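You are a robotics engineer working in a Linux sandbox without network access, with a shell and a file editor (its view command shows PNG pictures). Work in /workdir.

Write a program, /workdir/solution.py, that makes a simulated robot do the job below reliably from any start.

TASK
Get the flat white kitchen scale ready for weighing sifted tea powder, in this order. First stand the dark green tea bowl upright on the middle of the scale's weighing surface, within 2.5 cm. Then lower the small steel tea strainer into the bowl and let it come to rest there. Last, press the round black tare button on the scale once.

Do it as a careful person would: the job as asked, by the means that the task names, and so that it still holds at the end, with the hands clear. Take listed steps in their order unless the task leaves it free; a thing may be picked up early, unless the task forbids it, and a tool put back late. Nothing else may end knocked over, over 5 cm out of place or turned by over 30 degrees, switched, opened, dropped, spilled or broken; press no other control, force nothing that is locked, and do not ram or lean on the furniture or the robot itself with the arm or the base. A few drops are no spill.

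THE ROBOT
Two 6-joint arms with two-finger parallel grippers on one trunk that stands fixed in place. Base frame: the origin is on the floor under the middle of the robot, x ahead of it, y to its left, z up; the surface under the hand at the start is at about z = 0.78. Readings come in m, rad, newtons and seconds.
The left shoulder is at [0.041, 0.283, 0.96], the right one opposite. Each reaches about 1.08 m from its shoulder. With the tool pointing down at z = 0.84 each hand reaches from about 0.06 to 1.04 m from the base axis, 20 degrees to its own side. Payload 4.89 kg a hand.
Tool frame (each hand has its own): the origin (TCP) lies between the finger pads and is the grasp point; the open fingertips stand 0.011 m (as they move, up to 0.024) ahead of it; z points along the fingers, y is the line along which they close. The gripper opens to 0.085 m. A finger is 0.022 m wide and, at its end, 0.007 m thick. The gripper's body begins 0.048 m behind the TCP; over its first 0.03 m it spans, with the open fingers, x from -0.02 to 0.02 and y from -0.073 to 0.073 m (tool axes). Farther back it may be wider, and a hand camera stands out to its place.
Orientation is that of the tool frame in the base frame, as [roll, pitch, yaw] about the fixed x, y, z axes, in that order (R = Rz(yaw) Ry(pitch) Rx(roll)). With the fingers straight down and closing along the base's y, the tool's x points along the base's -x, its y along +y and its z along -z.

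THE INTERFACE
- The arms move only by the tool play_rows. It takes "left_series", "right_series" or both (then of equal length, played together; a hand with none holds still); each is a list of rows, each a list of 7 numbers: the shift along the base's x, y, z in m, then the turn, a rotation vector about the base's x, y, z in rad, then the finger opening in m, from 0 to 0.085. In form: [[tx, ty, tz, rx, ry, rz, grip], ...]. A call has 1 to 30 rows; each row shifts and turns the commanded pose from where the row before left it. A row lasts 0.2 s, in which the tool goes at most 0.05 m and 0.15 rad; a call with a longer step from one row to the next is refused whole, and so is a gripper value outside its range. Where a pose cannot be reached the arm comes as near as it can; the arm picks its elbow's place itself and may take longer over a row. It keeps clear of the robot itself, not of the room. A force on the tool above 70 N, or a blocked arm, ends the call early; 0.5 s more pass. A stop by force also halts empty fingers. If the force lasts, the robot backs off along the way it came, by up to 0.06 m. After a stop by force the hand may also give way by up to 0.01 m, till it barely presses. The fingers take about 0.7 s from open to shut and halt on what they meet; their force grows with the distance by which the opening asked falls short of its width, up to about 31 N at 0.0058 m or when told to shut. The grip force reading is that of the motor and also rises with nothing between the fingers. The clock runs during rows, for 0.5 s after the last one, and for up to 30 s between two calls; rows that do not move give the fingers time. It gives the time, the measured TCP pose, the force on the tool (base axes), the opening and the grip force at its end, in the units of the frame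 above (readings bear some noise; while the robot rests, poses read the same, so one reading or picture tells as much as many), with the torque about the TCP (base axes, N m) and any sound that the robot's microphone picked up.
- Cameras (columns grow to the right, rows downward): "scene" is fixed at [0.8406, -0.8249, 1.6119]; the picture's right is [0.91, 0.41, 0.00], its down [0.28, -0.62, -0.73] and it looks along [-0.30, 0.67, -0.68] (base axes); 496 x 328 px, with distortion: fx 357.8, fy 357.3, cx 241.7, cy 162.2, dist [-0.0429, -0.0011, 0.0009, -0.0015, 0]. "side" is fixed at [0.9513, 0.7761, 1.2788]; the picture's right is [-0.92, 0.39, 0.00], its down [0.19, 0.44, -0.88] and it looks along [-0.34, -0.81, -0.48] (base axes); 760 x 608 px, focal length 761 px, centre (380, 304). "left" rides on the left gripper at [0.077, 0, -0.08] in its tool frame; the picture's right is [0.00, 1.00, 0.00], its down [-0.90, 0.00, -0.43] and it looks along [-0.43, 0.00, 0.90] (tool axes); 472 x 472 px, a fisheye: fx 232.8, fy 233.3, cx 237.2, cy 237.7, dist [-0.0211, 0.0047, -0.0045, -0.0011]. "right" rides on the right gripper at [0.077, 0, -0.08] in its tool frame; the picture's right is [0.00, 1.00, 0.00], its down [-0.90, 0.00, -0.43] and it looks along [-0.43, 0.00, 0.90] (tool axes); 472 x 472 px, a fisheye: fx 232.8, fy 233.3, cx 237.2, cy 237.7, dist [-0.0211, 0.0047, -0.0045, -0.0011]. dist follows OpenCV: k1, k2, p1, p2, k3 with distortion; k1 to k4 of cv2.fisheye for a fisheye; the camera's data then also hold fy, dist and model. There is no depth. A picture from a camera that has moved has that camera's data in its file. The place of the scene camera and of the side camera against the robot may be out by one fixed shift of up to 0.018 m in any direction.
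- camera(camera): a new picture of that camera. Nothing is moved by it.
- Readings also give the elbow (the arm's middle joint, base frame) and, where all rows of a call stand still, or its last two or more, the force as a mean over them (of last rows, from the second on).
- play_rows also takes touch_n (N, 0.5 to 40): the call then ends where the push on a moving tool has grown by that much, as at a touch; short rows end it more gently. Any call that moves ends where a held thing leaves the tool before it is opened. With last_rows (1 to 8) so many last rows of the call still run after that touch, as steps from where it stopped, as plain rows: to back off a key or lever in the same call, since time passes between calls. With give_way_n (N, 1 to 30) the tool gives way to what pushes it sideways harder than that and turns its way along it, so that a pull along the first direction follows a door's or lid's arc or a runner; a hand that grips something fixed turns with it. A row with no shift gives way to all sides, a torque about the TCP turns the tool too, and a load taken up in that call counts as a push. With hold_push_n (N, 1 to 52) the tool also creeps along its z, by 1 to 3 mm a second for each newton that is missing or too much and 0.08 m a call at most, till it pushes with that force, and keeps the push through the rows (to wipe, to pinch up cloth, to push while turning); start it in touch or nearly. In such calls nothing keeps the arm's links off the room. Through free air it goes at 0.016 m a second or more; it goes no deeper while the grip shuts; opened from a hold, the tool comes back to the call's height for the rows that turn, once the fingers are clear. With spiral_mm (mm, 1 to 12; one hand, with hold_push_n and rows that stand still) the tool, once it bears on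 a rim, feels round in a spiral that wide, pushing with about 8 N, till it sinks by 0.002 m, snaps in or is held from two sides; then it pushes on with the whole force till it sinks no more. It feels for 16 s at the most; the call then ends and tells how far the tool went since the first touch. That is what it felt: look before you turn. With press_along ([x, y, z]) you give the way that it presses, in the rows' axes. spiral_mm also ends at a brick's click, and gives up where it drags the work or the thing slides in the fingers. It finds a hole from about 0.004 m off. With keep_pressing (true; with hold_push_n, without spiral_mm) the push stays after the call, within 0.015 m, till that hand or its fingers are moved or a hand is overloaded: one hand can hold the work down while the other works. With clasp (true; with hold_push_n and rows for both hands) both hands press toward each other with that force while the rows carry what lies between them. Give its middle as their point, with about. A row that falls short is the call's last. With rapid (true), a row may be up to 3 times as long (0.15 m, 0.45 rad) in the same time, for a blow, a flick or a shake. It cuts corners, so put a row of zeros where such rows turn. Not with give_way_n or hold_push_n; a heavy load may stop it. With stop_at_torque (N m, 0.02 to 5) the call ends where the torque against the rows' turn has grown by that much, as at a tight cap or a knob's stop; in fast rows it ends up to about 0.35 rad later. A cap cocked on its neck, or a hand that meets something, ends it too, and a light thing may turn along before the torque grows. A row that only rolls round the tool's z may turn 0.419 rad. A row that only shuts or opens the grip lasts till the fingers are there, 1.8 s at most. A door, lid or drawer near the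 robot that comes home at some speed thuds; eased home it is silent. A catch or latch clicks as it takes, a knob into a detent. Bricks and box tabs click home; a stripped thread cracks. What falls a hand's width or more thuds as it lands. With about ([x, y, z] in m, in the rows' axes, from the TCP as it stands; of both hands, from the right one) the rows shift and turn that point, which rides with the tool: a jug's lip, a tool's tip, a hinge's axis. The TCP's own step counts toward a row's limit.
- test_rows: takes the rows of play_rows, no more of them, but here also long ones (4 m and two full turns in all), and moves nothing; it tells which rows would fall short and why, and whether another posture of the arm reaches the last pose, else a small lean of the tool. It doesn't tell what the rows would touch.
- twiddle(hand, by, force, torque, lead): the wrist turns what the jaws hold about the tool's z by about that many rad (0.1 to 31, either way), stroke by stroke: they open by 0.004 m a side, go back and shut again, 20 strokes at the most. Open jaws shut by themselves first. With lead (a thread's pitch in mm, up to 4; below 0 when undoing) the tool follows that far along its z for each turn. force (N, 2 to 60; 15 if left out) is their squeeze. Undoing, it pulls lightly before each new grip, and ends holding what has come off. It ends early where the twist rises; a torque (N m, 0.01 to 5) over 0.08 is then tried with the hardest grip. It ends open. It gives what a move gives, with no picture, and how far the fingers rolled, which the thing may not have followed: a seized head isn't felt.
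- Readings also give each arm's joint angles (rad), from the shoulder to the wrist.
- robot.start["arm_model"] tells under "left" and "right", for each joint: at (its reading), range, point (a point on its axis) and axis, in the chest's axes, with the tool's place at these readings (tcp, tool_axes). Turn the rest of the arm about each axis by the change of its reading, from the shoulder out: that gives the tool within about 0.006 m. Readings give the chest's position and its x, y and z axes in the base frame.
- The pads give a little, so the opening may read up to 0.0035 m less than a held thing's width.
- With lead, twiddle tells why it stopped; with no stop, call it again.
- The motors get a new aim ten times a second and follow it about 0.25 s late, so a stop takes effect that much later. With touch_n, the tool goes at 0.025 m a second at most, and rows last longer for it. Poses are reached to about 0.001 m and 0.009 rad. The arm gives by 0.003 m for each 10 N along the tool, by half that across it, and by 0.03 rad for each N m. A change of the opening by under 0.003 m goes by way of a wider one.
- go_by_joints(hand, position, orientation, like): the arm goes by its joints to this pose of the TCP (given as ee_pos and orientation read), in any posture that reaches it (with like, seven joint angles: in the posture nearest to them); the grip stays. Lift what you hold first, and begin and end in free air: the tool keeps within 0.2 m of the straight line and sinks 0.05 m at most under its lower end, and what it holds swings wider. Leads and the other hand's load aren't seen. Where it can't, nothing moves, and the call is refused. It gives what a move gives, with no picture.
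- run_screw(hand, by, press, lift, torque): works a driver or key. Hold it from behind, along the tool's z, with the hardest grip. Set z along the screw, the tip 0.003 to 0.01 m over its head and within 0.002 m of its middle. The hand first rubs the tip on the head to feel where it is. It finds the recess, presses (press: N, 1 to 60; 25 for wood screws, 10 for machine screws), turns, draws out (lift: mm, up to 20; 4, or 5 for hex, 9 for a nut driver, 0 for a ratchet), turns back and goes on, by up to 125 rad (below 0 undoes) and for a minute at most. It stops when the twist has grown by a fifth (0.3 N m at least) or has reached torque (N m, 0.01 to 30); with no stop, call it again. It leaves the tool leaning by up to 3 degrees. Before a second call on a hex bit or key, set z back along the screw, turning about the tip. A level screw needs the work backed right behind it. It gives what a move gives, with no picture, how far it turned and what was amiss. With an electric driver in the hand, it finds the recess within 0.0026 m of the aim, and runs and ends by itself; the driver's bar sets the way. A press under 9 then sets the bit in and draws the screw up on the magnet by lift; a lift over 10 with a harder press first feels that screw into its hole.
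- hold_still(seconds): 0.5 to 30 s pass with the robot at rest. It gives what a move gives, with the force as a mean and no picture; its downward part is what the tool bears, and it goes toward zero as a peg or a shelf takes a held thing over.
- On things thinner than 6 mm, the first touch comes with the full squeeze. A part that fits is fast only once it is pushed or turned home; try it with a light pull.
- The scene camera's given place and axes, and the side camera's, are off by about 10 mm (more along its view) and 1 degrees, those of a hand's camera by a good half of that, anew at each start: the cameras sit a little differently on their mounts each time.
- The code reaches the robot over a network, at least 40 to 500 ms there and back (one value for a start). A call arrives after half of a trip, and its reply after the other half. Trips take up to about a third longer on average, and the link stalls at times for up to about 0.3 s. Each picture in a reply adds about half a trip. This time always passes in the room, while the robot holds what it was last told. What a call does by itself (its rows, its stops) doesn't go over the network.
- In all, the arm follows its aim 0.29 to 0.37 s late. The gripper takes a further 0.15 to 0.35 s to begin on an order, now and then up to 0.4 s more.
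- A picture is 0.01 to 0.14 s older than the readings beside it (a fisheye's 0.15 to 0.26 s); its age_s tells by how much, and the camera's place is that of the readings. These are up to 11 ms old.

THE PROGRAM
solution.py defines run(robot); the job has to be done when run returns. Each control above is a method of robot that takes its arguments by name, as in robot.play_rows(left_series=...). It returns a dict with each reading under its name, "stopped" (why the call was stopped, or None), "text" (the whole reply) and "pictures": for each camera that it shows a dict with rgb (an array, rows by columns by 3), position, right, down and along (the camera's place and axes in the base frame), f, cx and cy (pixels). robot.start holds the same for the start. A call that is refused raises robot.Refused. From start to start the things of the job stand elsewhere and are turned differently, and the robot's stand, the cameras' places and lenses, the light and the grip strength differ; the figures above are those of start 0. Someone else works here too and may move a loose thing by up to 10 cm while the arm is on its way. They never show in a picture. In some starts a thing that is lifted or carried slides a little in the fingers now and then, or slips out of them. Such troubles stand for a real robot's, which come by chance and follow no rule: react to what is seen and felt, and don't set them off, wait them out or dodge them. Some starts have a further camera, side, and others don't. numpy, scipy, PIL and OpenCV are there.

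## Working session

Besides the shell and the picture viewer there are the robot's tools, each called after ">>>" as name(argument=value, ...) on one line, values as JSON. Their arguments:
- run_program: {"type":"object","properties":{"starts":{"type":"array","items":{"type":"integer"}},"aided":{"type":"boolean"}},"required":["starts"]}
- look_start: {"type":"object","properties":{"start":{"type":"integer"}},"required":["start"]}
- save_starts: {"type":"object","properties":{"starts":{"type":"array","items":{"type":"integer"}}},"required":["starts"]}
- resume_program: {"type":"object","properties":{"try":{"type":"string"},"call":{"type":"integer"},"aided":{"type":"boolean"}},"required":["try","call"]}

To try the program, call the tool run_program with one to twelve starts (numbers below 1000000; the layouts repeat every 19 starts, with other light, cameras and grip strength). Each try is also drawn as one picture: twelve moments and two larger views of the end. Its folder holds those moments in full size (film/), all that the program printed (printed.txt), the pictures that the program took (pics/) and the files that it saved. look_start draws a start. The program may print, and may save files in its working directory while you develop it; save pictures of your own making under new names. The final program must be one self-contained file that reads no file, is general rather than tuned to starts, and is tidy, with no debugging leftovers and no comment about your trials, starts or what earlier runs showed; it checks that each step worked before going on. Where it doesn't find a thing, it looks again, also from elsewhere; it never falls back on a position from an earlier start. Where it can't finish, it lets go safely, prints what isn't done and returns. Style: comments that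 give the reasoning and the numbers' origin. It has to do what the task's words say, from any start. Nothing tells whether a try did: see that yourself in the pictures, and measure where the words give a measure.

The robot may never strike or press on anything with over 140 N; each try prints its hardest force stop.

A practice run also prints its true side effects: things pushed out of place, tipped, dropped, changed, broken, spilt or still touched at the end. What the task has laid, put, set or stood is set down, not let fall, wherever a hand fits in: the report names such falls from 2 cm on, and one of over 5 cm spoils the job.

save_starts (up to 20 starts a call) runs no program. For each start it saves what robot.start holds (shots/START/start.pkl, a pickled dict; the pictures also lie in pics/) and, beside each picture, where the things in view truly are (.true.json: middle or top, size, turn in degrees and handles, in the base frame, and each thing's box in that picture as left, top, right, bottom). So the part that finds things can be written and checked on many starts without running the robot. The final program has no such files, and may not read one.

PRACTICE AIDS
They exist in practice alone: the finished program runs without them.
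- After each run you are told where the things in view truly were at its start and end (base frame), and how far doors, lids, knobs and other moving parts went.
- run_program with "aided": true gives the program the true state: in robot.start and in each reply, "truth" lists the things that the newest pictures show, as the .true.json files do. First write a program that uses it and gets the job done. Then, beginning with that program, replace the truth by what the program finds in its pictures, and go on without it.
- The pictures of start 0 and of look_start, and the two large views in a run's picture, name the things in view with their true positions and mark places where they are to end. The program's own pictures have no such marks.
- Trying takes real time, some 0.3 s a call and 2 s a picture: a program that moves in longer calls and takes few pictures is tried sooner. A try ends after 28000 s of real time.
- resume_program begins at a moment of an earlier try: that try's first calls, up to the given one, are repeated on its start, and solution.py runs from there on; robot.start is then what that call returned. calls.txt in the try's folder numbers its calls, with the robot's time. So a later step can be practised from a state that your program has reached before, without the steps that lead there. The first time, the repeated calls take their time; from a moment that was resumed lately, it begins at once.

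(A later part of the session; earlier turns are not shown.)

```bash
cd /workdir && wc -l src/main.py && sed -n 1,420p src/main.py
```

```text
1162 src/main.py
"""Stand the tea bowl on the kitchen scale, rest the tea strainer in it, and press tare.

The left hand pinches the bowl's rim (the bowl is wider than the gripper opens). The right hand
takes the strainer by its handle and presses the button. Everything is found with the two hand
cameras, by fitting a small model of each thing to their pictures. Each step ends with a look at
its result and is done again if a thing was moved, missed or lost on the way.

Lengths are in m, angles in rad. A pose is (x, y, z, yaw, slope, roll) in the base frame: the
thing's own x axis heads along yaw and rises by slope, and roll turns it about that axis. The tool
points straight down at zero slope and roll, and its camera stands out toward yaw.
"""
from collections import namedtuple
from functools import partial
from itertools import product

import cv2
import numpy as np
from scipy import ndimage, optimize
from scipy.spatial.transform import Rotation

# ---------------------------------------------------------------------------------------------
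# Dimensions
# ---------------------------------------------------------------------------------------------

# From the robot's description.
TABLE_Z = 0.78
OPEN, SHUT = 0.085, 0.0
TIPS_OPEN, TIPS_SHUT = 0.011, 0.024  # how far the fingertips stand ahead of the TCP
CAMERA_OUT = 0.077  # how far the hand camera stands out from the tool's axis

# The things' own shapes, measured in calibrated pictures of them.
# An open finger pad's outline as its camera sees it (tool frame): 22 by 7 mm, with eased corners.
PAD_CORNERS = np.array([[0.0111, 0.0483, 0.0020], [0.0101, 0.0490, 0.0094], [0.0085, 0.0419, 0.0114],
                        [-0.0110, 0.0423, 0.0111], [-0.0106, 0.0421, -0.0227]])
# The bowl's origin is the middle of its rim.
BOWL_RADIUS = 0.0605
BOWL_HEIGHT = 0.057
WALL_RADIUS = 0.057  # to the middle of the wall, where the pads meet it
WALL_FLARE = np.radians(4)
# The scale's origin is the middle of its top, and its x axis points away from the display.
SCALE_HALF = np.array([0.11, 0.085])
SCALE_Z = TABLE_Z + 0.018
PAN = np.array([0.018, 0.0, 0.0])  # middle of the weighing surface: the top less the display's strip
BUTTON = np.array([-0.086, -0.055, 0.003])  # 21 mm across, with 2 mm of travel
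DISPLAY, DISPLAY_HALF = np.array([-0.086, 0.002, 0.0]), np.array([0.009, 0.029])
# The strainer's origin is the middle of its basket's ring, and its handle runs along -x.
RING_RADIUS = 0.0335
BASKET_DEPTH = 0.033
HANDLE_HALF, HANDLE_NECK, HANDLE_END = 0.0063, 0.054, 0.139  # two wires, straight from the neck on
LYING_HEIGHT, LYING_SLOPE = 0.035, np.radians(14)  # on the table, with the handle's end down
SEATED_HEIGHT, SEATED_SLOPE = 0.045, np.radians(-15)  # in the bowl, with the handle on the rim
# The stack of clear cups is the one thing on the bowl's way too tall to carry it over.
STACK_RADIUS, STACK_HEIGHT = 0.049, 0.2

# ---------------------------------------------------------------------------------------------
# Choices
# ---------------------------------------------------------------------------------------------

TRAVEL_Z = TABLE_Z + STACK_HEIGHT + 0.09  # an empty hand passes well over the stack
CLEAR_Z = SCALE_Z + BOWL_HEIGHT + 0.06  # the fingertips are over the bowl and the strainer's handle
# Pointing down, the tool reaches 0.9 from where the arm's first axis meets the table's plane.
EASY_REACH = 0.87
STACK_GAP = 0.015  # the least gap to the stack: the error of its place
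PAN_LIMIT = 0.025  # the task's tolerance for the bowl
PAN_AIM = 0.015  # what is accepted at first: leaves 10 mm for the cameras' error and for nudges
RIM_BITE = 0.024  # the wall is straight for this far below the rim, then it curves in
BOWL_LIFT = 0.05  # clears the small dishes (0.03) and the scale, and keeps a fall short
STRAINER_LIFT = 0.035  # likewise clears what lies flat on the table
# From the ring's middle. The handle is highest over the table next to the ring, and this is as near
# as leaves the fingers 10 mm outside the bowl when the strainer is seated.
HANDLE_GRIP = 0.08
# How far a held thing may shift at the pads, as poses in the hand's axes. Flat pads let it slide
# along their faces and swivel about the line of closing; the curved rim can also droop and turn.
BOWL_PLAY = (0.003, 0.001, 0.006, 0.08, 0.12, 0.06)
STRAINER_PLAY = (0.015, 0.001, 0.003, 0.02, 0.3, 0.02)
MOVED = 0.02  # a thing seen this far from its place was moved; the cameras' error is smaller
ATTEMPTS = 8  # for each step

# A fit's score runs from 0 (nothing there) to 1 (the whole outline shows). Half of an outline is
# proof of a thing that is known to be near, and a little less is worth a closer look.
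SURE, LIKELY = 0.5, 0.3
# In a search, a fit has to beat the look-alikes: a dark jar matches half of the bowl's rim, and a
# small dish matches the strainer's ring, which makes a third of its score.
BOWL_FOUND, STRAINER_FOUND = 0.6, 0.5

UP = np.array([0.0, 0.0, 1.0])


class Setback(Exception):
    """A step went wrong in a way that a new look and another try can mend."""


class Unfinished(Exception):
    """The job cannot be completed."""


# ---------------------------------------------------------------------------------------------
# Geometry
# ---------------------------------------------------------------------------------------------

class Pose(namedtuple("Pose", "x y z yaw slope roll", defaults=(0.0, 0.0, 0.0))):
    @property
    def position(self):
        return np.array(self[:3])

    @property
    def rotation(self):
        return Rotation.from_euler("ZYX", [self.yaw, -self.slope, self.roll])

    @property
    def tool_rotation(self):
        """The tool frame of a hand at this pose, which has its z downward."""
        return self.rotation * Rotation.from_euler("x", np.pi)

    def place(self, points):
        """Points of the thing's own frame in the base frame."""
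        return self.rotation.apply(points) + self.position

    def shifted(self, shift):
        return Pose(*(self.position + shift), *self[3:])

    def carried(self, before, after):
        """Where this pose ends up when it rides along with another from before to after."""
        turn = after.rotation * before.rotation.inv()
        yaw, pitch, roll = (turn * self.rotation).as_euler("ZYX")
        return Pose(*(after.position + turn.apply(self.position - before.position)),
                    nearest_turn(yaw, self.yaw + after.yaw - before.yaw), -pitch, roll)


Fit = namedtuple("Fit", "score pose")


def nearest_turn(angle, near):
    """The same direction as angle, counted within half a turn of near."""
    return (angle - near + np.pi) % (2 * np.pi) - np.pi + near


def heading(angle):
    return np.stack([np.cos(angle), np.sin(angle), np.zeros_like(angle, float)], -1)


def unit(vectors):
    return vectors / (np.linalg.norm(vectors, axis=-1, keepdims=True) + 1e-12)


def at_height(point, z):
    return np.array([point[0], point[1], z])


def apart(one, other):
    """Level distance between points or poses."""
    return np.linalg.norm(np.asarray(one)[..., :2] - np.asarray(other)[..., :2], axis=-1)


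def drawn_back(tool, distance):
    return tool.shifted(-distance * tool.tool_rotation.apply(UP))


def circle(radius, count):
    return radius * heading(np.arange(count) * 2 * np.pi / count)


def level_grid(centre, reach, step):
    offsets = np.arange(-reach, reach + step / 2, step)
    x, y = np.meshgrid(offsets, offsets, indexing="ij")
    return np.stack([x, y, np.zeros_like(x)], -1) + centre


def place_all(poses, points):
    """A model's points under each row of an array of poses."""
    matrices = Rotation.from_euler("ZYX", poses[:, 3:] * [1, -1, 1]).as_matrix()
    return points @ matrices.transpose(0, 2, 1) + poses[:, None, :3]


# ---------------------------------------------------------------------------------------------
# Pictures
# ---------------------------------------------------------------------------------------------

def sample(image, pixels):
    """Bilinear values of an image at an array of (column, row) places; 0 outside it."""
    places = pixels.astype(np.float32).reshape(len(pixels), -1, 2)
    return cv2.remap(image, places, None, cv2.INTER_LINEAR).reshape(pixels.shape[:-1])


def blur(image, sigma):
    return cv2.GaussianBlur(image.astype(np.float32), (0, 0), sigma)


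def seen_mean(evidence, seen, axis=-1):
    """Mean evidence along an outline. Up to 40 % of it may be hidden at no cost."""
    return (evidence * seen).sum(axis) / np.maximum(seen.sum(axis), 0.6 * seen.shape[axis])


class View:
    """One picture of a hand camera, in which points of the room can be looked up.

    Colours are kept as logarithms, so that their differences hardly depend on exposure or shade.
    The orange wood has a warmth near 1 and a redness over 0.2; steel, glass and white have less.
    """

    DARK, BRIGHT = 4.2, 4.7  # light at about a fifth and at two fifths of the full range
    WOOD_REDNESS = 0.2

    def __init__(self, picture, mount_error):
        self.picture = picture
        self.rgb = picture["rgb"].astype(np.float32)
        self.correct(mount_error)
        # The added 12 grey levels keep the grain in black parts from blowing up.
        red, green, blue = np.moveaxis(np.log(blur(self.rgb, 0.6) + 12), -1, 0)
        self.light = (red + green + blue) / 3
        self.warmth = red - blue
        self.redness = red - green
        self.woodiness = self.warmth + 2 * red  # steel is greyer than dim wood and duller than bright wood
        self.usable = np.ones_like(self.light)
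        if picture.get("model") == "fisheye":  # its round image touches the frame's sides
            rows, columns = np.indices(self.light.shape)
            radius = np.hypot(columns - picture["cx"], rows - picture["cy"])
            self.usable[radius > max(self.light.shape) / 2] = 0

    def correct(self, mount_error):
        """Shift and turn the camera from its stated place, in its own axes."""
        axes = np.column_stack([self.picture[name] for name in ("right", "down", "along")])
        self.position = self.picture["position"] + axes @ mount_error[:3]
        self.axes = axes @ Rotation.from_rotvec(mount_error[3:]).as_matrix()

    def project(self, points):
        """Pixels of points of the base frame, by OpenCV's lens models."""
        lens = self.picture
        x, y, z = np.moveaxis((points - self.position) @ self.axes, -1, 0)
        # Both models are cut off well outside the picture, before their polynomials fold back.
        if lens.get("model") == "fisheye":
            radius = np.hypot(x, y) + 1e-12
            angle = np.minimum(np.arctan2(radius, z), 1.5)
            gain = angle * np.polyval([*lens["dist"][::-1], 1], angle**2) / radius
            x, y = x * gain, y * gain
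        else:
            k1, k2, p1, p2, k3 = lens.get("dist", np.zeros(5))
            x, y = np.clip(np.array([x, y]) / np.maximum(z, 1e-3), -2, 2)
            r2 = x * x + y * y
            gain = np.polyval([k3, k2, k1, 1], r2)
            x, y = (x * gain + 2 * p1 * x * y + p2 * (r2 + 2 * x * x),
                    y * gain + 2 * p2 * x * y + p1 * (r2 + 2 * y * y))
        return np.stack([lens["cx"] + lens["f"] * x, lens["cy"] + lens.get("fy", lens["f"]) * y], -1)

    def read(self, points, *images):
        """Values of each of these images where the points appear."""
        pixels = self.project(points)
        return [sample(image, pixels) for image in images]

    def hide_gripper(self, tool, opening):
        """Mark what the hand's own pads, links and palm cover, each with 2 mm to spare."""
        inner = opening / 2 - 0.002
        # The fingers swing on an arc, so their tips draw back mostly when they are nearly open.
        tip = np.interp(opening, [SHUT, OPEN / 2, OPEN], [TIPS_SHUT, TIPS_SHUT - 0.002, TIPS_OPEN]) + 0.002
        pad = [(inner, tip), (inner + 0.012, tip), (inner + 0.018, tip - 0.04), (inner, tip - 0.046)]
        links = [(inner, tip - 0.04), (inner + 0.034, tip - 0.036), (0.078, -0.06), (0.01, -0.07)]
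        palm = [(0, -0.056), (0.04, -0.056), (0.078, -0.06), (0.06, -0.11), (0, -0.11)]
        for side, (profile, half) in product((1, -1), ((pad, 0.013), (links, 0.02), (palm, 0.035))):
            corners = [(x, side * y, z) for y, z in profile for x in (-half, 0, half)]
            pixels = self.project(tool.tool_rotation.apply(corners) + tool.position)
            cv2.fillConvexPoly(self.usable, cv2.convexHull(pixels.round().astype(np.int32)), 0)


def find_mount_error(picture, tool):
    """How a hand camera sits off its stated place, from where the open pads appear.

    Returns the fit's score and the correction for View.
    """
    view = View(picture, np.zeros(6))
    ways_out = np.array([[0, 1, 0], [0, 0, 1], [0, -1, 0], [0, -1, 0]])
    outline = np.array([np.array([point, unit(end - start), way_out]) * mirror
                        for mirror in ([1, 1, 1], [1, -1, 1])
                        for start, end, way_out, count in zip(PAD_CORNERS, PAD_CORNERS[1:], ways_out, (4, 6, 8, 12))
                        for point in np.linspace(start, end, count + 2)[1:-1]])
    points, along, outward = (tool.tool_rotation.apply(outline[:, part]) for part in range(3))
    points += tool.position
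    pixels = view.project(points)
    normals = unit(view.project(points + 1e-3 * along) - pixels)[:, ::-1] * [1, -1]
    normals *= np.sign(np.sum(normals * (view.project(points + 1e-3 * outward) - pixels), -1, keepdims=True))

    def contrast(places):  # the pads are darker than anything behind them
        step = sample(view.light, places + 1.5 * normals) - sample(view.light, places - 1.5 * normals)
        return np.clip(step / 0.5, -1, 1).mean(-1)

    # The stated errors: about 5 mm, more along the view, and half a degree. First try all shifts
    # up to three times that, then snap to the nearest edges and solve for shift and turn together.
    spread = np.array([0.005, 0.005, 0.008, 0.005, 0.005, 0.005])
    shifts = np.array(list(product(np.linspace(-3, 3, 29), repeat=3))) * spread[:3]
    error = np.r_[shifts[contrast(view.project(points - (shifts @ view.axes.T)[:, None])).argmax()], 0, 0, 0]
    grey = blur(view.rgb.mean(-1), 0.6)

    def misfit(trial, edges):
        view.correct(trial)
        return np.r_[np.sum((view.project(points) - edges) * normals, -1), trial / spread]

    for _ in range(2):
        view.correct(error)
        across = view.project(points)[:, None] + np.linspace(-3, 3, 25)[:, None] * normals[:, None]
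        rise = sample(grey, across + normals[:, None]) - sample(grey, across - normals[:, None])
        edges = across[np.arange(len(across)), rise.argmax(1)]
        error = optimize.least_squares(misfit, error, args=(edges,), loss="soft_l1", x_scale=spread).x
    view.correct(error)
    return float(contrast(view.project(points))), error


# ---------------------------------------------------------------------------------------------
# Finding things
# ---------------------------------------------------------------------------------------------

def climb(score, guesses, steps, rounds=8):
    """The best pose near the best guess, by trying ever smaller changes of about these steps."""
    guesses = np.array(guesses, float)
    values = score(guesses)
    best, value = guesses[values.argmax()], values.max()
    random = np.random.default_rng(0)
    for size in np.geomspace(1, 0.08, rounds):
        trials = best + size * np.array(steps) * random.standard_normal((120, 6))
        values = score(trials)
        if values.max() > value:
            best, value = trials[values.argmax()], values.max()
    return Fit(float(value), Pose(*best))


def fit_held(score, thing, tool, play):
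    """A held thing, which may have slid and swivelled at the pads since it was gripped.

    thing is where it would be if it had not, and play is the usual size of such a change, as a pose
    in the hand's axes. A small cost on every change keeps out those that the picture does not show.
    """
    pads = drawn_back(tool, -TIPS_SHUT / 2).position

    def poses(changes):
        turns = tool.rotation * Rotation.from_euler("ZYX", changes[:, 3:] * [1, -1, 1]) * tool.rotation.inv()
        places = pads + tool.rotation.apply(changes[:, :3]) + turns.apply(thing.position - pads)
        return np.c_[places, (turns * thing.rotation).as_euler("ZYX") * [1, -1, 1]]

    guesses = np.r_[np.zeros((1, 6)), np.random.default_rng(0).standard_normal((3000, 6)) * play]
    value, change = climb(lambda changes: score(poses(changes)) - 0.01 * np.sum((changes / play) ** 2, 1),
                          guesses, np.array(play) / 3, 12)
    return Fit(value, Pose(*poses(np.array([change]))[0]))


def peaks(scores, grid, count, spacing):
    """The grid's points at the highest local maxima of a map."""
    top = np.argwhere(scores == ndimage.maximum_filter(scores, spacing))
    top = top[np.argsort(-scores[tuple(top.T)])[:count]]
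    return grid[tuple(top.T)]


def round_spots(view, image, z, inner, outer, contrast, count):
    """Middles of the likeliest level discs at height z that are lower in image than around them."""
    step = 0.002
    grid = level_grid(at_height(view.position, z), min(0.46, 1.5 * (view.position[2] - z)), step)
    plan, usable = view.read(grid, image, view.usable)

    def around(values, radius):
        return np.array([cv2.warpAffine(values, np.array([[1, 0, -y], [0, 1, -x]]), values.shape[::-1])
                         for x, y, _ in circle(radius / step, 24)])

    evidence = np.tanh((around(plan, outer) - around(plan, inner)) / contrast)
    return peaks(seen_mean(evidence, around(usable, outer) * around(usable, inner), 0), grid, count, 15)


def bowl_score(view, poses):
    """How well the rim shows as the edge of a dark, green-glazed hollow."""
    outside, inside, hollow = (place_all(poses, circle(BOWL_RADIUS + extra, 48)) for extra in (0.003, -0.005, -0.022))
    light_out, redness_out, seen_out = view.read(outside, view.light, view.redness, view.usable)
    light_in, redness_in, seen_in = view.read(inside, view.light, view.redness, view.usable)
    # In shade the wood is nearly as dark as the glaze, but it stays redder.
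    edge = np.tanh((light_out - light_in + 1.5 * np.maximum(redness_out - redness_in, 0)) / 0.8)
    warmth, redness, seen = view.read(hollow, view.warmth, view.redness, view.usable)
    # In the olive glaze green is nearer to red than to blue; in wood, copper and grey it is not.
    green = np.clip(seen_mean(warmth - 2 * redness, seen) / 0.06, 0, 1)
    return seen_mean(edge, seen_out * seen_in) * (0.4 + 0.6 * green)


def fit_bowl(view, guess, loose=False):
    """The bowl near a guess. With loose, its height and tilt are open as well."""
    steps = [0.004, 0.004, 0.004, 0, 0.07, 0.07] if loose else [0.004, 0.004, 0, 0, 0, 0]
    return climb(lambda poses: bowl_score(view, poses), [guess], steps, 16 if loose else 8)


def find_bowl(view, scale):
    """The standing bowl, anywhere in the picture."""
    fits = []
    for floor in (TABLE_Z, SCALE_Z):
        spots = round_spots(view, view.light, floor + BOWL_HEIGHT, BOWL_RADIUS - 0.007, BOWL_RADIUS + 0.005, 0.5, 6)
        fits += [fit_bowl(view, Pose(*spot)) for spot in spots if can_rest_on(floor, spot, scale)]
    return max(fits, default=Fit(0, Pose(*view.position)))


def beyond_scale(points, scale):
    """How far points lie outside the scale's outline; below 0 inside it."""
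    own = (np.asarray(points)[..., :3] - scale.position) @ scale.rotation.as_matrix()
    return (np.abs(own[..., :2]) - SCALE_HALF).max(-1)


def can_rest_on(floor, point, scale):
    """Whether a thing there can stand on the table or on the scale; at the scale's edge, on either."""
    return beyond_scale(point, scale) * (1 if floor == TABLE_Z else -1) > -0.02


def steel_score(view, poses, line, *flanks):
    """How well a line of steel stands out from its flanks, be they dark, white or wood."""
    warmth, woodiness, light, seen = np.swapaxes(
        [view.read(place_all(poses, points), view.warmth, view.woodiness, view.light, view.usable)
         for points in (line, *flanks)], 0, 1)

    def dip(values):  # the lower flank counts most, or a plain edge would pass for a line
        depths = values[1:] - values[0]
        return (depths.min(0) + depths.mean(0)) / 2

    over_dark = light[1:].max(0) < View.DARK
    over_white = (light[1:].min(0) > View.BRIGHT) & (warmth[1:].max(0) < 0.45)
    contrast = np.select([over_dark, over_white], [dip(-light) / 0.4, dip(light) / 0.15], dip(woodiness) / 0.12)
    return seen_mean(np.tanh(contrast), seen.min(0))


def ring_score(view, poses):
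    return steel_score(view, poses, circle(RING_RADIUS, 36), circle(RING_RADIUS + 0.0035, 36))
```

```bash
cd /workdir && sed -n 420,800p src/main.py
```

```text
    return steel_score(view, poses, circle(RING_RADIUS, 36), circle(RING_RADIUS + 0.0035, 36))


def strainer_score(view, poses):
    """The weakest part counts most: a dish has no handle, and a scratch is only one wire."""
    wire = np.linspace([-HANDLE_NECK, HANDLE_HALF, 0], [HANDLE_HALF - HANDLE_END, HANDLE_HALF, 0], 16)
    end = np.linspace([-HANDLE_END, -0.002, 0], [-HANDLE_END, 0.002, 0], 3)
    along, across = np.array([0.004, 0, 0]), np.array([0, 0.004, 0])
    parts = [ring_score(view, poses)]
    parts += [steel_score(view, poses, line, line + across, line - across) for line in (wire, wire * [1, -1, 1])]
    return (0.25 * parts[0] + 0.25 * np.mean(parts, 0) + 0.45 * np.min(parts, 0)
            + 0.05 * steel_score(view, poses, end, end + along, end - along))


def fit_strainer(view, guesses):
    """The strainer's whole pose near the best of some guesses, from a close picture.

    One picture tells little of the roll, so a small cost keeps that near the guess.
    """
    roll = guesses[0][5]
    return climb(lambda poses: strainer_score(view, poses) - 0.3 * (poses[:, 5] - roll) ** 2,
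                 guesses, [0.002, 0.002, 0.003, 0.02, 0.05, 0.05], 16)


def find_strainer(view, scale):
    """The strainer anywhere in the picture: on the table, in the bowl, or on the scale's edge."""
    best = Fit(0, Pose(*view.position))
    nudges = level_grid(np.zeros(3), 0.002, 0.002).reshape(-1, 3)
    for floor, height, slope, image in (
            (TABLE_Z, LYING_HEIGHT, LYING_SLOPE, view.woodiness),
            (SCALE_Z, SEATED_HEIGHT, SEATED_SLOPE, -view.light),
            (SCALE_Z, LYING_HEIGHT, LYING_SLOPE + (SCALE_Z - TABLE_Z) / HANDLE_END, view.light)):
        # Glare and crockery are round too, so many spots are tried, and the best rings for a handle.
        spots = round_spots(view, image, floor + height, RING_RADIUS, RING_RADIUS + 0.005, 0.3, 24)
        rings = [climb(partial(ring_score, view), [Pose(*spot)], [0.002, 0.002, 0, 0, 0.1, 0.1], 4)
                 for spot in spots if can_rest_on(floor, spot, scale)]
        for _, ring in sorted(rings, reverse=True)[:6]:
            guesses = [(*place, yaw, slope, 0) for place, yaw in product(ring.position + nudges, np.radians(range(360)))]
            best = max(best, climb(partial(strainer_score, view), guesses, [0.001, 0.001, 0, 0.015, 0, 0]))
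            if best.score > SURE + 0.2:
                return best
    return best


def fit_scale(view, guess):
    """The scale near a guess: a white rectangle with the black button in one corner."""
    white = view.light - 3 * np.abs(view.redness)

    def outline(margin):  # without the rounded corners
        length, width = SCALE_HALF
        return np.array([(side * (length + margin), y * width, 0) for side in (1, -1) for y in np.linspace(-0.8, 0.8, 10)]
                        + [(x * length, side * (width + margin), 0) for side in (1, -1) for x in np.linspace(-0.85, 0.85, 13)])

    def score(poses, margin):
        (inner, seen_in), (outer, seen_out) = (view.read(place_all(poses, outline(m)), white, view.usable)
                                               for m in (-margin, margin))
        edge = seen_mean(np.tanh((inner - outer) / 0.8), seen_in * seen_out)
        return 0.75 * edge + 0.25 * button_score(view, poses)

    rough = climb(lambda poses: score(poses, 0.006), [guess], [0.006, 0.006, 0, 0.05, 0, 0])
    return climb(lambda poses: score(poses, 0.003), [rough.pose], [0.002, 0.002, 0, 0.02, 0, 0])


def button_score(view, scale_poses):
    (button, seen), (beside, _) = (view.read(place_all(scale_poses, BUTTON + circle(radius, 16)), view.light, view.usable)
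                                   for radius in (0.007, 0.014))
    return seen_mean(np.tanh((beside - button) / 0.7), seen)


def find_scale(view):
    """The scale anywhere in the picture, at any turn."""
    step = 0.005
    grid = level_grid(at_height(view.position, SCALE_Z), 0.55, step)
    redness, light, usable = view.read(grid, view.redness, view.light, view.usable)
    pale = np.where((redness < 0.85 * View.WOOD_REDNESS) & (light > View.BRIGHT), usable, -usable)
    cells = level_grid(np.zeros(3), 0.16, step)
    matches = []
    for yaw in np.radians(np.arange(0, 180, 6)):
        beyond = (np.abs(cells @ Rotation.from_euler("z", yaw).as_matrix())[..., :2] - SCALE_HALF).max(-1)
        inside, border = (beyond < 0) & (beyond > -0.03), (beyond >= 0) & (beyond < 0.02)
        match = cv2.filter2D(pale, -1, inside / inside.sum() - border / border.sum(), borderType=cv2.BORDER_CONSTANT)
        matches.append((match.max(), *peaks(match, grid, 1, 3)[0], yaw))
    _, x, y, z, yaw = max(matches)
    return max(fit_scale(view, Pose(x, y, z, yaw - turn)) for turn in (0, np.pi))


def display_shows_zero(view, scale):
    """A lone zero with its unit fills under half of the display; three digits fill most of it."""
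    spots = np.array([[(x, y, 0) for y in np.linspace(-1, 1, 80) * DISPLAY_HALF[1]]
                      for x in np.linspace(-1, 1, 24) * DISPLAY_HALF[0]])
    light, = view.read((spots + DISPLAY) @ scale.rotation.as_matrix().T + scale.position, view.light)
    # Strokes are thin, which tells them from shadows.
    strokes = cv2.morphologyEx(light, cv2.MORPH_BLACKHAT, np.ones((9, 9), np.uint8))
    inked = np.flatnonzero((strokes > max(0.15, 0.5 * strokes.max())).sum(0) >= 2)
    return len(inked) > 0 and inked[-1] - inked[0] < 0.5 * light.shape[1]


def find_stack(views, centre):
    """Foot of the stack of clear cups near centre, or None.

    It is the one upright column that looks finely ribbed, and milky near its foot, from all sides.
    """
    grid = level_grid(at_height(centre, TABLE_Z), 0.32, 0.008)
    column = np.concatenate([z * UP + circle(min(0.02 + 0.2 * z, 0.044), 8) for z in np.linspace(0.02, 0.19, 9)])
    foot = np.concatenate([z * UP + circle(0.022 + 0.1 * z, 8) for z in np.linspace(0, 0.08, 4)])
    disc = cv2.getStructuringElement(cv2.MORPH_ELLIPSE, (7, 7))
    scores = 1.0
    for view in views:
        # Closing then opening differs from the reverse order on fine patterns, but not on edges.
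        grey = blur(np.log(view.rgb[..., 1:].mean(-1) + 40), 0.5)
        upper, lower = (cv2.morphologyEx(cv2.morphologyEx(grey, first, disc), second, disc) for first, second
                        in ((cv2.MORPH_CLOSE, cv2.MORPH_OPEN), (cv2.MORPH_OPEN, cv2.MORPH_CLOSE)))
        ribbed = np.tanh(np.maximum(upper - lower, 0) / 0.06)
        wood = (view.redness > View.WOOD_REDNESS) * (view.light > View.DARK) * view.usable
        wood_warmth = (blur(view.warmth * wood, 40) + 1e-6) / (blur(wood, 40) + 1e-6)
        milky = np.clip((1 - view.warmth / wood_warmth) / 0.35, 0, 1) * np.clip((view.light - View.DARK) / 0.4, 0, 1)
        for points, image, usual in ((column, ribbed, 0.25), (foot, milky, 0.4)):
            # Where a view shows little of the column, it counts as an ordinary part of the room.
            values, seen = view.read(grid[:, :, None] + points, image, view.usable)
            scores = scores * ((values * seen).mean(-1) + usual / 8) / (seen.mean(-1) + 1 / 8)
    # Twice what an ordinary part of the room scores.
    return peaks(scores, grid, 1, 3)[0] if scores.max() ** (1 / len(views)) > 0.2 else None


# ---------------------------------------------------------------------------------------------
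# One arm
# ---------------------------------------------------------------------------------------------

class Arm:
    # Lengths of a row of 0.2 s; the robot allows 0.05 m and 0.15 rad.
    BRISK, CARRYING, FEELING = 0.04, 0.02, 0.003
    TURN = 0.13
    MOST_ROWS = 30

    def __init__(self, robot, side):
        self.robot, self.side = robot, side
        self.axis = at_height(robot.start["arm_model"][side]["point"][0], TABLE_Z)  # of the first joint
        self.grip = OPEN
        self.mount_score, self.mount_error = SURE, np.zeros(6)
        self.note(robot.start, np.pi)  # the wrist's range is centred on a yaw of about pi
        self.home = self.pose
        self.first_view = self.view_of(robot.start)

    def note(self, reply, yaw_near):
        roll, pitch, yaw = reply[f"{self.side}_orientation"]
        self.pose = Pose(*reply[f"{self.side}_ee_pos"], nearest_turn(yaw, yaw_near), -pitch, nearest_turn(roll - np.pi, 0))
        self.opening = reply[f"{self.side}_width"]
        return reply

    def view_of(self, reply):
        picture = reply["pictures"][self.side]
        if self.opening > OPEN - 0.001 and self.mount_score < 0.9:  # until the pads have shown clearly
            score, error = find_mount_error(picture, self.pose)
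            if score > self.mount_score:
                self.mount_score, self.mount_error = score, error
        view = View(picture, self.mount_error)
        view.hide_gripper(self.pose, self.opening)
        return view

    def look(self):
        return self.view_of(self.robot.camera(camera=self.side))

    @property
    def holding(self):
        """Empty fingers shut to 0; the bowl's wall, the thinnest thing held, is 5 mm thick."""
        return self.grip == SHUT and self.opening > 0.002

    def route(self, waypoints, step):
        """Poses from here through the waypoints, a row apart, with half rows to start and stop."""
        poses = np.array([self.pose, *waypoints])
        legs = np.diff(poses, axis=0)
        rows = np.maximum(np.linalg.norm(legs[:, :3], axis=1) / step, np.abs(legs[:, 3:]).sum(1) / self.TURN)
        reached = np.r_[0, np.cumsum(rows + 1e-6)]
        pace = np.r_[0, 0.5, np.ones(int(reached[-1])), 0.5]
        wanted = np.cumsum(pace) / pace.sum() * reached[-1]
        return [Pose(*pose) for pose in zip(*(np.interp(wanted, reached, column) for column in poses.T))]

    def series(self, poses):
        rows = [[*(after.position - before.position), *(after.rotation * before.rotation.inv()).as_rotvec(), self.grip]
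                for before, after in zip(poses, poses[1:])]
        return {f"{self.side}_series": np.array(rows).tolist()}

    def play(self, poses, **options):
        reply = self.robot.play_rows(**self.series(poses), **options)
        return self.note(reply, (poses[0].yaw + poses[-1].yaw) / 2)

    def can_reach(self, *waypoints):
        poses = self.route(waypoints, self.BRISK)
        picks = np.linspace(0, len(poses) - 1, min(len(poses), self.MOST_ROWS + 1)).round().astype(int)
        return "fall short" not in self.robot.test_rows(**self.series([poses[i] for i in picks]))["text"]

    def move(self, *waypoints, step=BRISK, touch_n=None):
        """Go through the waypoints. Tells whether a touch of touch_n ended the move early."""
        was_holding = self.holding
        poses = self.route(waypoints, step)
        options = {"touch_n": touch_n} if touch_n else {}
        for first in range(0, len(poses) - 1, self.MOST_ROWS):
            stopped = self.play(poses[first:first + self.MOST_ROWS + 1], **options)["stopped"]
            if was_holding and not self.holding:
                raise Setback("it slipped out of the fingers")
            if stopped and "left the tool" in stopped:
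                # This stop can come before the fingers have closed up, or a call after that.
                self.set_grip(self.grip)
                if was_holding and not self.holding:
                    raise Setback("it slipped out of the fingers")
                nearest = np.argmin([np.linalg.norm(np.subtract(pose, self.pose)) for pose in poses])
                return self.move(*poses[nearest:], step=step, touch_n=touch_n)
            if stopped and touch_n:
                return True
            if stopped:
                raise Setback(f"the arm was {stopped}")
        # Rows count from the commanded pose, so an arm that was bent by a load needs a second go.
        if np.linalg.norm(self.pose.position - waypoints[-1].position) > 0.004:
            self.play(self.route(waypoints[-1:], step), **options)
        if np.linalg.norm(self.pose.position - waypoints[-1].position) > 0.008:  # it is usually within 0.002
            raise Setback("the arm fell short")
        return False

    def rise_to(self, z):
        if self.pose.z < z - 0.01:
            self.move(self.pose._replace(z=z))

    def travel(self, goal):
        """Take the empty hand to a pose: up over everything, across, and down."""
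        if apart(self.pose, goal) < 2 * MOVED and abs(self.pose.yaw - goal.yaw) < 0.3:
            self.move(goal)
        else:
            self.move(*self.way_up(self.pose), *self.way_up(goal)[::-1], goal)

    def way_up(self, pose):
        """Straight up from a pose; a far hand draws in near the top, where its reach is less."""
        clear, *higher = (pose._replace(z=max(pose.z, z)) for z in (CLEAR_Z, TRAVEL_Z - 0.05, TRAVEL_Z))
        return [clear, *map(self.within_reach, higher)]

    def within_reach(self, pose):
        reach = np.sqrt(EASY_REACH**2 - (pose.z - TABLE_Z) ** 2)
        return pose.shifted(unit(at_height(self.axis - pose.position, 0)) * max(0, apart(pose, self.axis) - reach))

    def look_down_on(self, point, z=TRAVEL_Z):
        """A picture from above. The camera looks toward the fingers, so it stays a
        little short of the point, which then lies clear of them near the picture's middle."""
        self.grip = OPEN
        self.travel(self.within_reach(Pose(point[0] + CAMERA_OUT / 2, point[1], z, np.pi)))
        return self.look()

        self.grip = opening
        self.play([self.pose] * 4)

    def upward_force(self):
        return self.note(self.robot.hold_still(seconds=0.5), self.pose.yaw)[f"{self.side}_mean force"][2]

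    def lower_until_borne(self, depth):
        """Lower the held thing, by depth at most, until something else bears it."""
        bottom = self.pose.shifted(-depth * UP)
        hanging = self.upward_force()
        # 2.5 N is four times the force reading's noise. The hand gives way after a touch, so it
        # goes on by single millimetres (about 2.5 N each) to prove that the support is there.
        while self.pose.z > bottom.z and self.move(bottom, step=self.FEELING, touch_n=2.5):
            for _ in range(4):
                if self.upward_force() - hanging > 1.0:
                    return
                self.move(self.pose.shifted(-0.001 * UP))
        raise Setback("nothing was felt under it")

    def release(self):
        """Open by 15 mm a side, which fits inside the bowl, and rise clear of the thing."""
        self.set_grip(min(OPEN, self.opening + 0.03))
        self.move(self.pose.shifted(0.06 * UP), step=self.CARRYING)

    def back_off(self):
        """After a mishap: set down what is still held, and rise clear."""
        if self.holding:
            self.move(self.pose._replace(z=TABLE_Z + TIPS_SHUT), step=self.FEELING, touch_n=2.5)
            self.release()
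        self.rise_to(CLEAR_Z)


# ---------------------------------------------------------------------------------------------
# Plans for the hands
# ---------------------------------------------------------------------------------------------

def rim_grip(rim_middle, yaw, side):
    """The tool's pose that pinches a level bowl's wall, to the left (1) or right (-1) of yaw."""
    position = rim_middle + WALL_RADIUS * heading(yaw + side * np.pi / 2) + (TIPS_SHUT - RIM_BITE) * UP
    return Pose(*position, yaw, 0, -side * WALL_FLARE)


def clutter_map(view, bowl, scale):
    """A function of places that gives 0 over bare table, 1 where it is taken or ends, and half
    where it does not show. The bowl's own place and the scale count as bare."""
    step = 0.005
    grid = level_grid(at_height((bowl.position + scale.position) / 2, TABLE_Z), 0.45, step)
    warmth, light, seen = view.read(grid, view.warmth, view.light, view.usable)
    at_rim = view.position + (grid - view.position) * (view.position[2] - bowl.z) / (view.position[2] - TABLE_Z)
    own = (np.minimum(apart(grid, bowl), apart(at_rim, bowl)) < BOWL_RADIUS) | (beyond_scale(grid, scale) < 0.01)
    # Most of what is lit between the two is wood. Crockery has about half of its warmth.
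    between = (apart(grid, grid.mean((0, 1))) < 0.2) & (light > View.DARK) & ~own
    pale = (warmth < 0.75 * np.median(warmth[between])) & ~own
    taken = ndimage.binary_opening(pale, np.ones((7, 7)))  # a lamp's glare is under 35 mm across
    plan = np.where(seen > 0.5, taken, 0.5 * ~own).astype(np.float32)
    return lambda places: sample(plan, (places - grid[0, 0])[..., 1::-1] / step)


def bowl_plans(view, bowl, scale, stack, arm):
    """Ways to take the bowl to the pan, best first: (the side gripped, the tool's poses on the way).

    The bowl and the hand keep off the stack, and as far as they can over bare table, so that a bowl
    that slips hits nothing. A way costs its length; a stretch over clutter counts thirtyfold.
    """
    z = max(TABLE_Z + BOWL_HEIGHT + BOWL_LIFT, bowl.z + BOWL_LIFT / 2)
    start, pan = at_height(bowl, z), at_height(scale.place(PAN), z)
    # The stack widens upward, so a bowl right beside it draws away as it rises.
    start += unit(at_height(start - stack, 0)) * max(0, BOWL_RADIUS + STACK_RADIUS + STACK_GAP - apart(start, stack))
    # The straight line, bowed by up to 0.3 of its length and S-shaped by half of that.
    share = np.linspace(0, 1, 25)
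    bends = np.array(list(product(np.linspace(-0.3, 0.3, 13), np.linspace(-0.15, 0.15, 7))))
    aside = bends @ np.sin(np.outer([np.pi, 2 * np.pi], share))
    ways = start + np.outer(share, pan - start) + aside[..., None] * np.cross(UP, pan - start)
    lengths = apart(ways[:, 1:], ways[:, :-1]).sum(1)
    footprint = np.r_[circle(0.5 * BOWL_RADIUS, 8), circle(BOWL_RADIUS, 12)]
    # Near the scale, the bowl keeps within its length and the hand turns its camera to the display:
    # both stay off what stands behind it.
    turned = np.interp(share, [max(0, 1 - 2 * SCALE_HALF[1] / (lengths.min() + 1e-6)), 1], [0, 1])
    behind = turned * np.maximum(0, (ways - scale.position) @ heading(scale.yaw) + BOWL_RADIUS - SCALE_HALF[0])
    clutter = clutter_map(view, bowl, scale)
    plans = []
    for yaw, side in product(np.radians(range(60, 301, 15)), (1, -1)):
        yaws = yaw + turned * (nearest_turn(scale.yaw + np.pi, np.pi) - yaw)
        to_wall = heading(yaws + side * np.pi / 2)
        tools = ways + WALL_RADIUS * to_wall
        # From above, the hand is four discs: the wrist, the two knuckles and the camera.
        discs = ((0, 0.05), (0.045 * to_wall, 0.03), (-0.045 * to_wall, 0.03), (CAMERA_OUT * heading(yaws), 0.04))
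        hand_gaps = np.min([apart(tools + offset, stack) - radius for offset, radius in discs], 0) - STACK_RADIUS
        gaps = np.minimum(hand_gaps, apart(ways, stack) - BOWL_RADIUS - STACK_RADIUS)
        crowding = np.maximum(0, 2.5 - gaps / STACK_GAP) ** 2
        # A bowl that slips swings a little toward the hand, where the outer finger needs room too.
        under = clutter((ways + 0.015 * to_wall)[:, :, None] + footprint).mean((1, 2))
        beside = clutter(bowl.position + 0.09 * to_wall[0] + footprint / 3).mean()
        costs = lengths * (1 + 30 * under + 10 * crowding.mean(1)) + 20 * behind.max(1)
        costs += beside + 0.15 * abs(yaw - np.pi)
        possible = (hand_gaps > STACK_GAP).all(1) & (apart(tools, arm.axis) < EASY_REACH + 0.005).all(1)
        if possible.any():
            best = np.where(possible, costs, np.inf).argmin()
            plans.append((costs[best], side, [rim_grip(*step, side) for step in zip(ways[best], yaws)]))
    return [plan[1:] for plan in sorted(plans)]


def handle_grip(strainer, yaw, slope, roll):
    """The tool's pose with the fingertips 9 mm past the handle, and 2.5 mm over the table at least."""
    tool = Pose(0, 0, 0, yaw, slope, roll)
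    fingers = tool.tool_rotation.apply(UP)
    handle = strainer.place([-HANDLE_GRIP, 0, 0])
    # A leaning hand's lowest corner: the pads are 22 mm wide, and 32 mm across when they hold.
    corner = 0.011 * abs(np.sin(slope)) + 0.016 * abs(np.sin(roll))
    past = min(0.009, (handle[2] - TABLE_Z - 0.0025 - corner) / -fingers[2])
    return tool.shifted(handle + (past - TIPS_SHUT) * fingers)


def handle_grips(strainer, arm):
    """Grips on the handle, best first, all with the camera over the basket to watch it.

    Close to its shoulder the arm gets down to the table only if the wrist leans outward. Where
    the wrist's range ends, the hand comes in a little askew and the pads turn the light handle.
    """
    outward = np.arctan2(*(strainer.place([-HANDLE_GRIP, 0, 0]) - arm.axis)[1::-1])
    choices = product(np.radians([0, 6, 11, 16, 21]), np.radians([0, 7, -7, 14, -14]), (0, 1, -1))
    for lean, askew, turns in sorted(choices, key=lambda choice: choice[0] + 2 * abs(choice[1])):
        yaw = nearest_turn(strainer.yaw, np.pi + outward) + askew + 2 * np.pi * turns
        if abs(yaw - np.pi - outward) < np.pi + 0.8:  # the wrist sits up to 0.8 rad off the arm's line
            yield handle_grip(strainer, yaw, -lean * np.cos(outward - yaw), -lean * np.sin(outward - yaw))


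# ---------------------------------------------------------------------------------------------
# The job
# ---------------------------------------------------------------------------------------------

class Job:
    def __init__(self, robot):
        self.left, self.right = Arm(robot, "left"), Arm(robot, "right")
        self.scale = self.bowl = self.strainer = None  # as last seen or held
```

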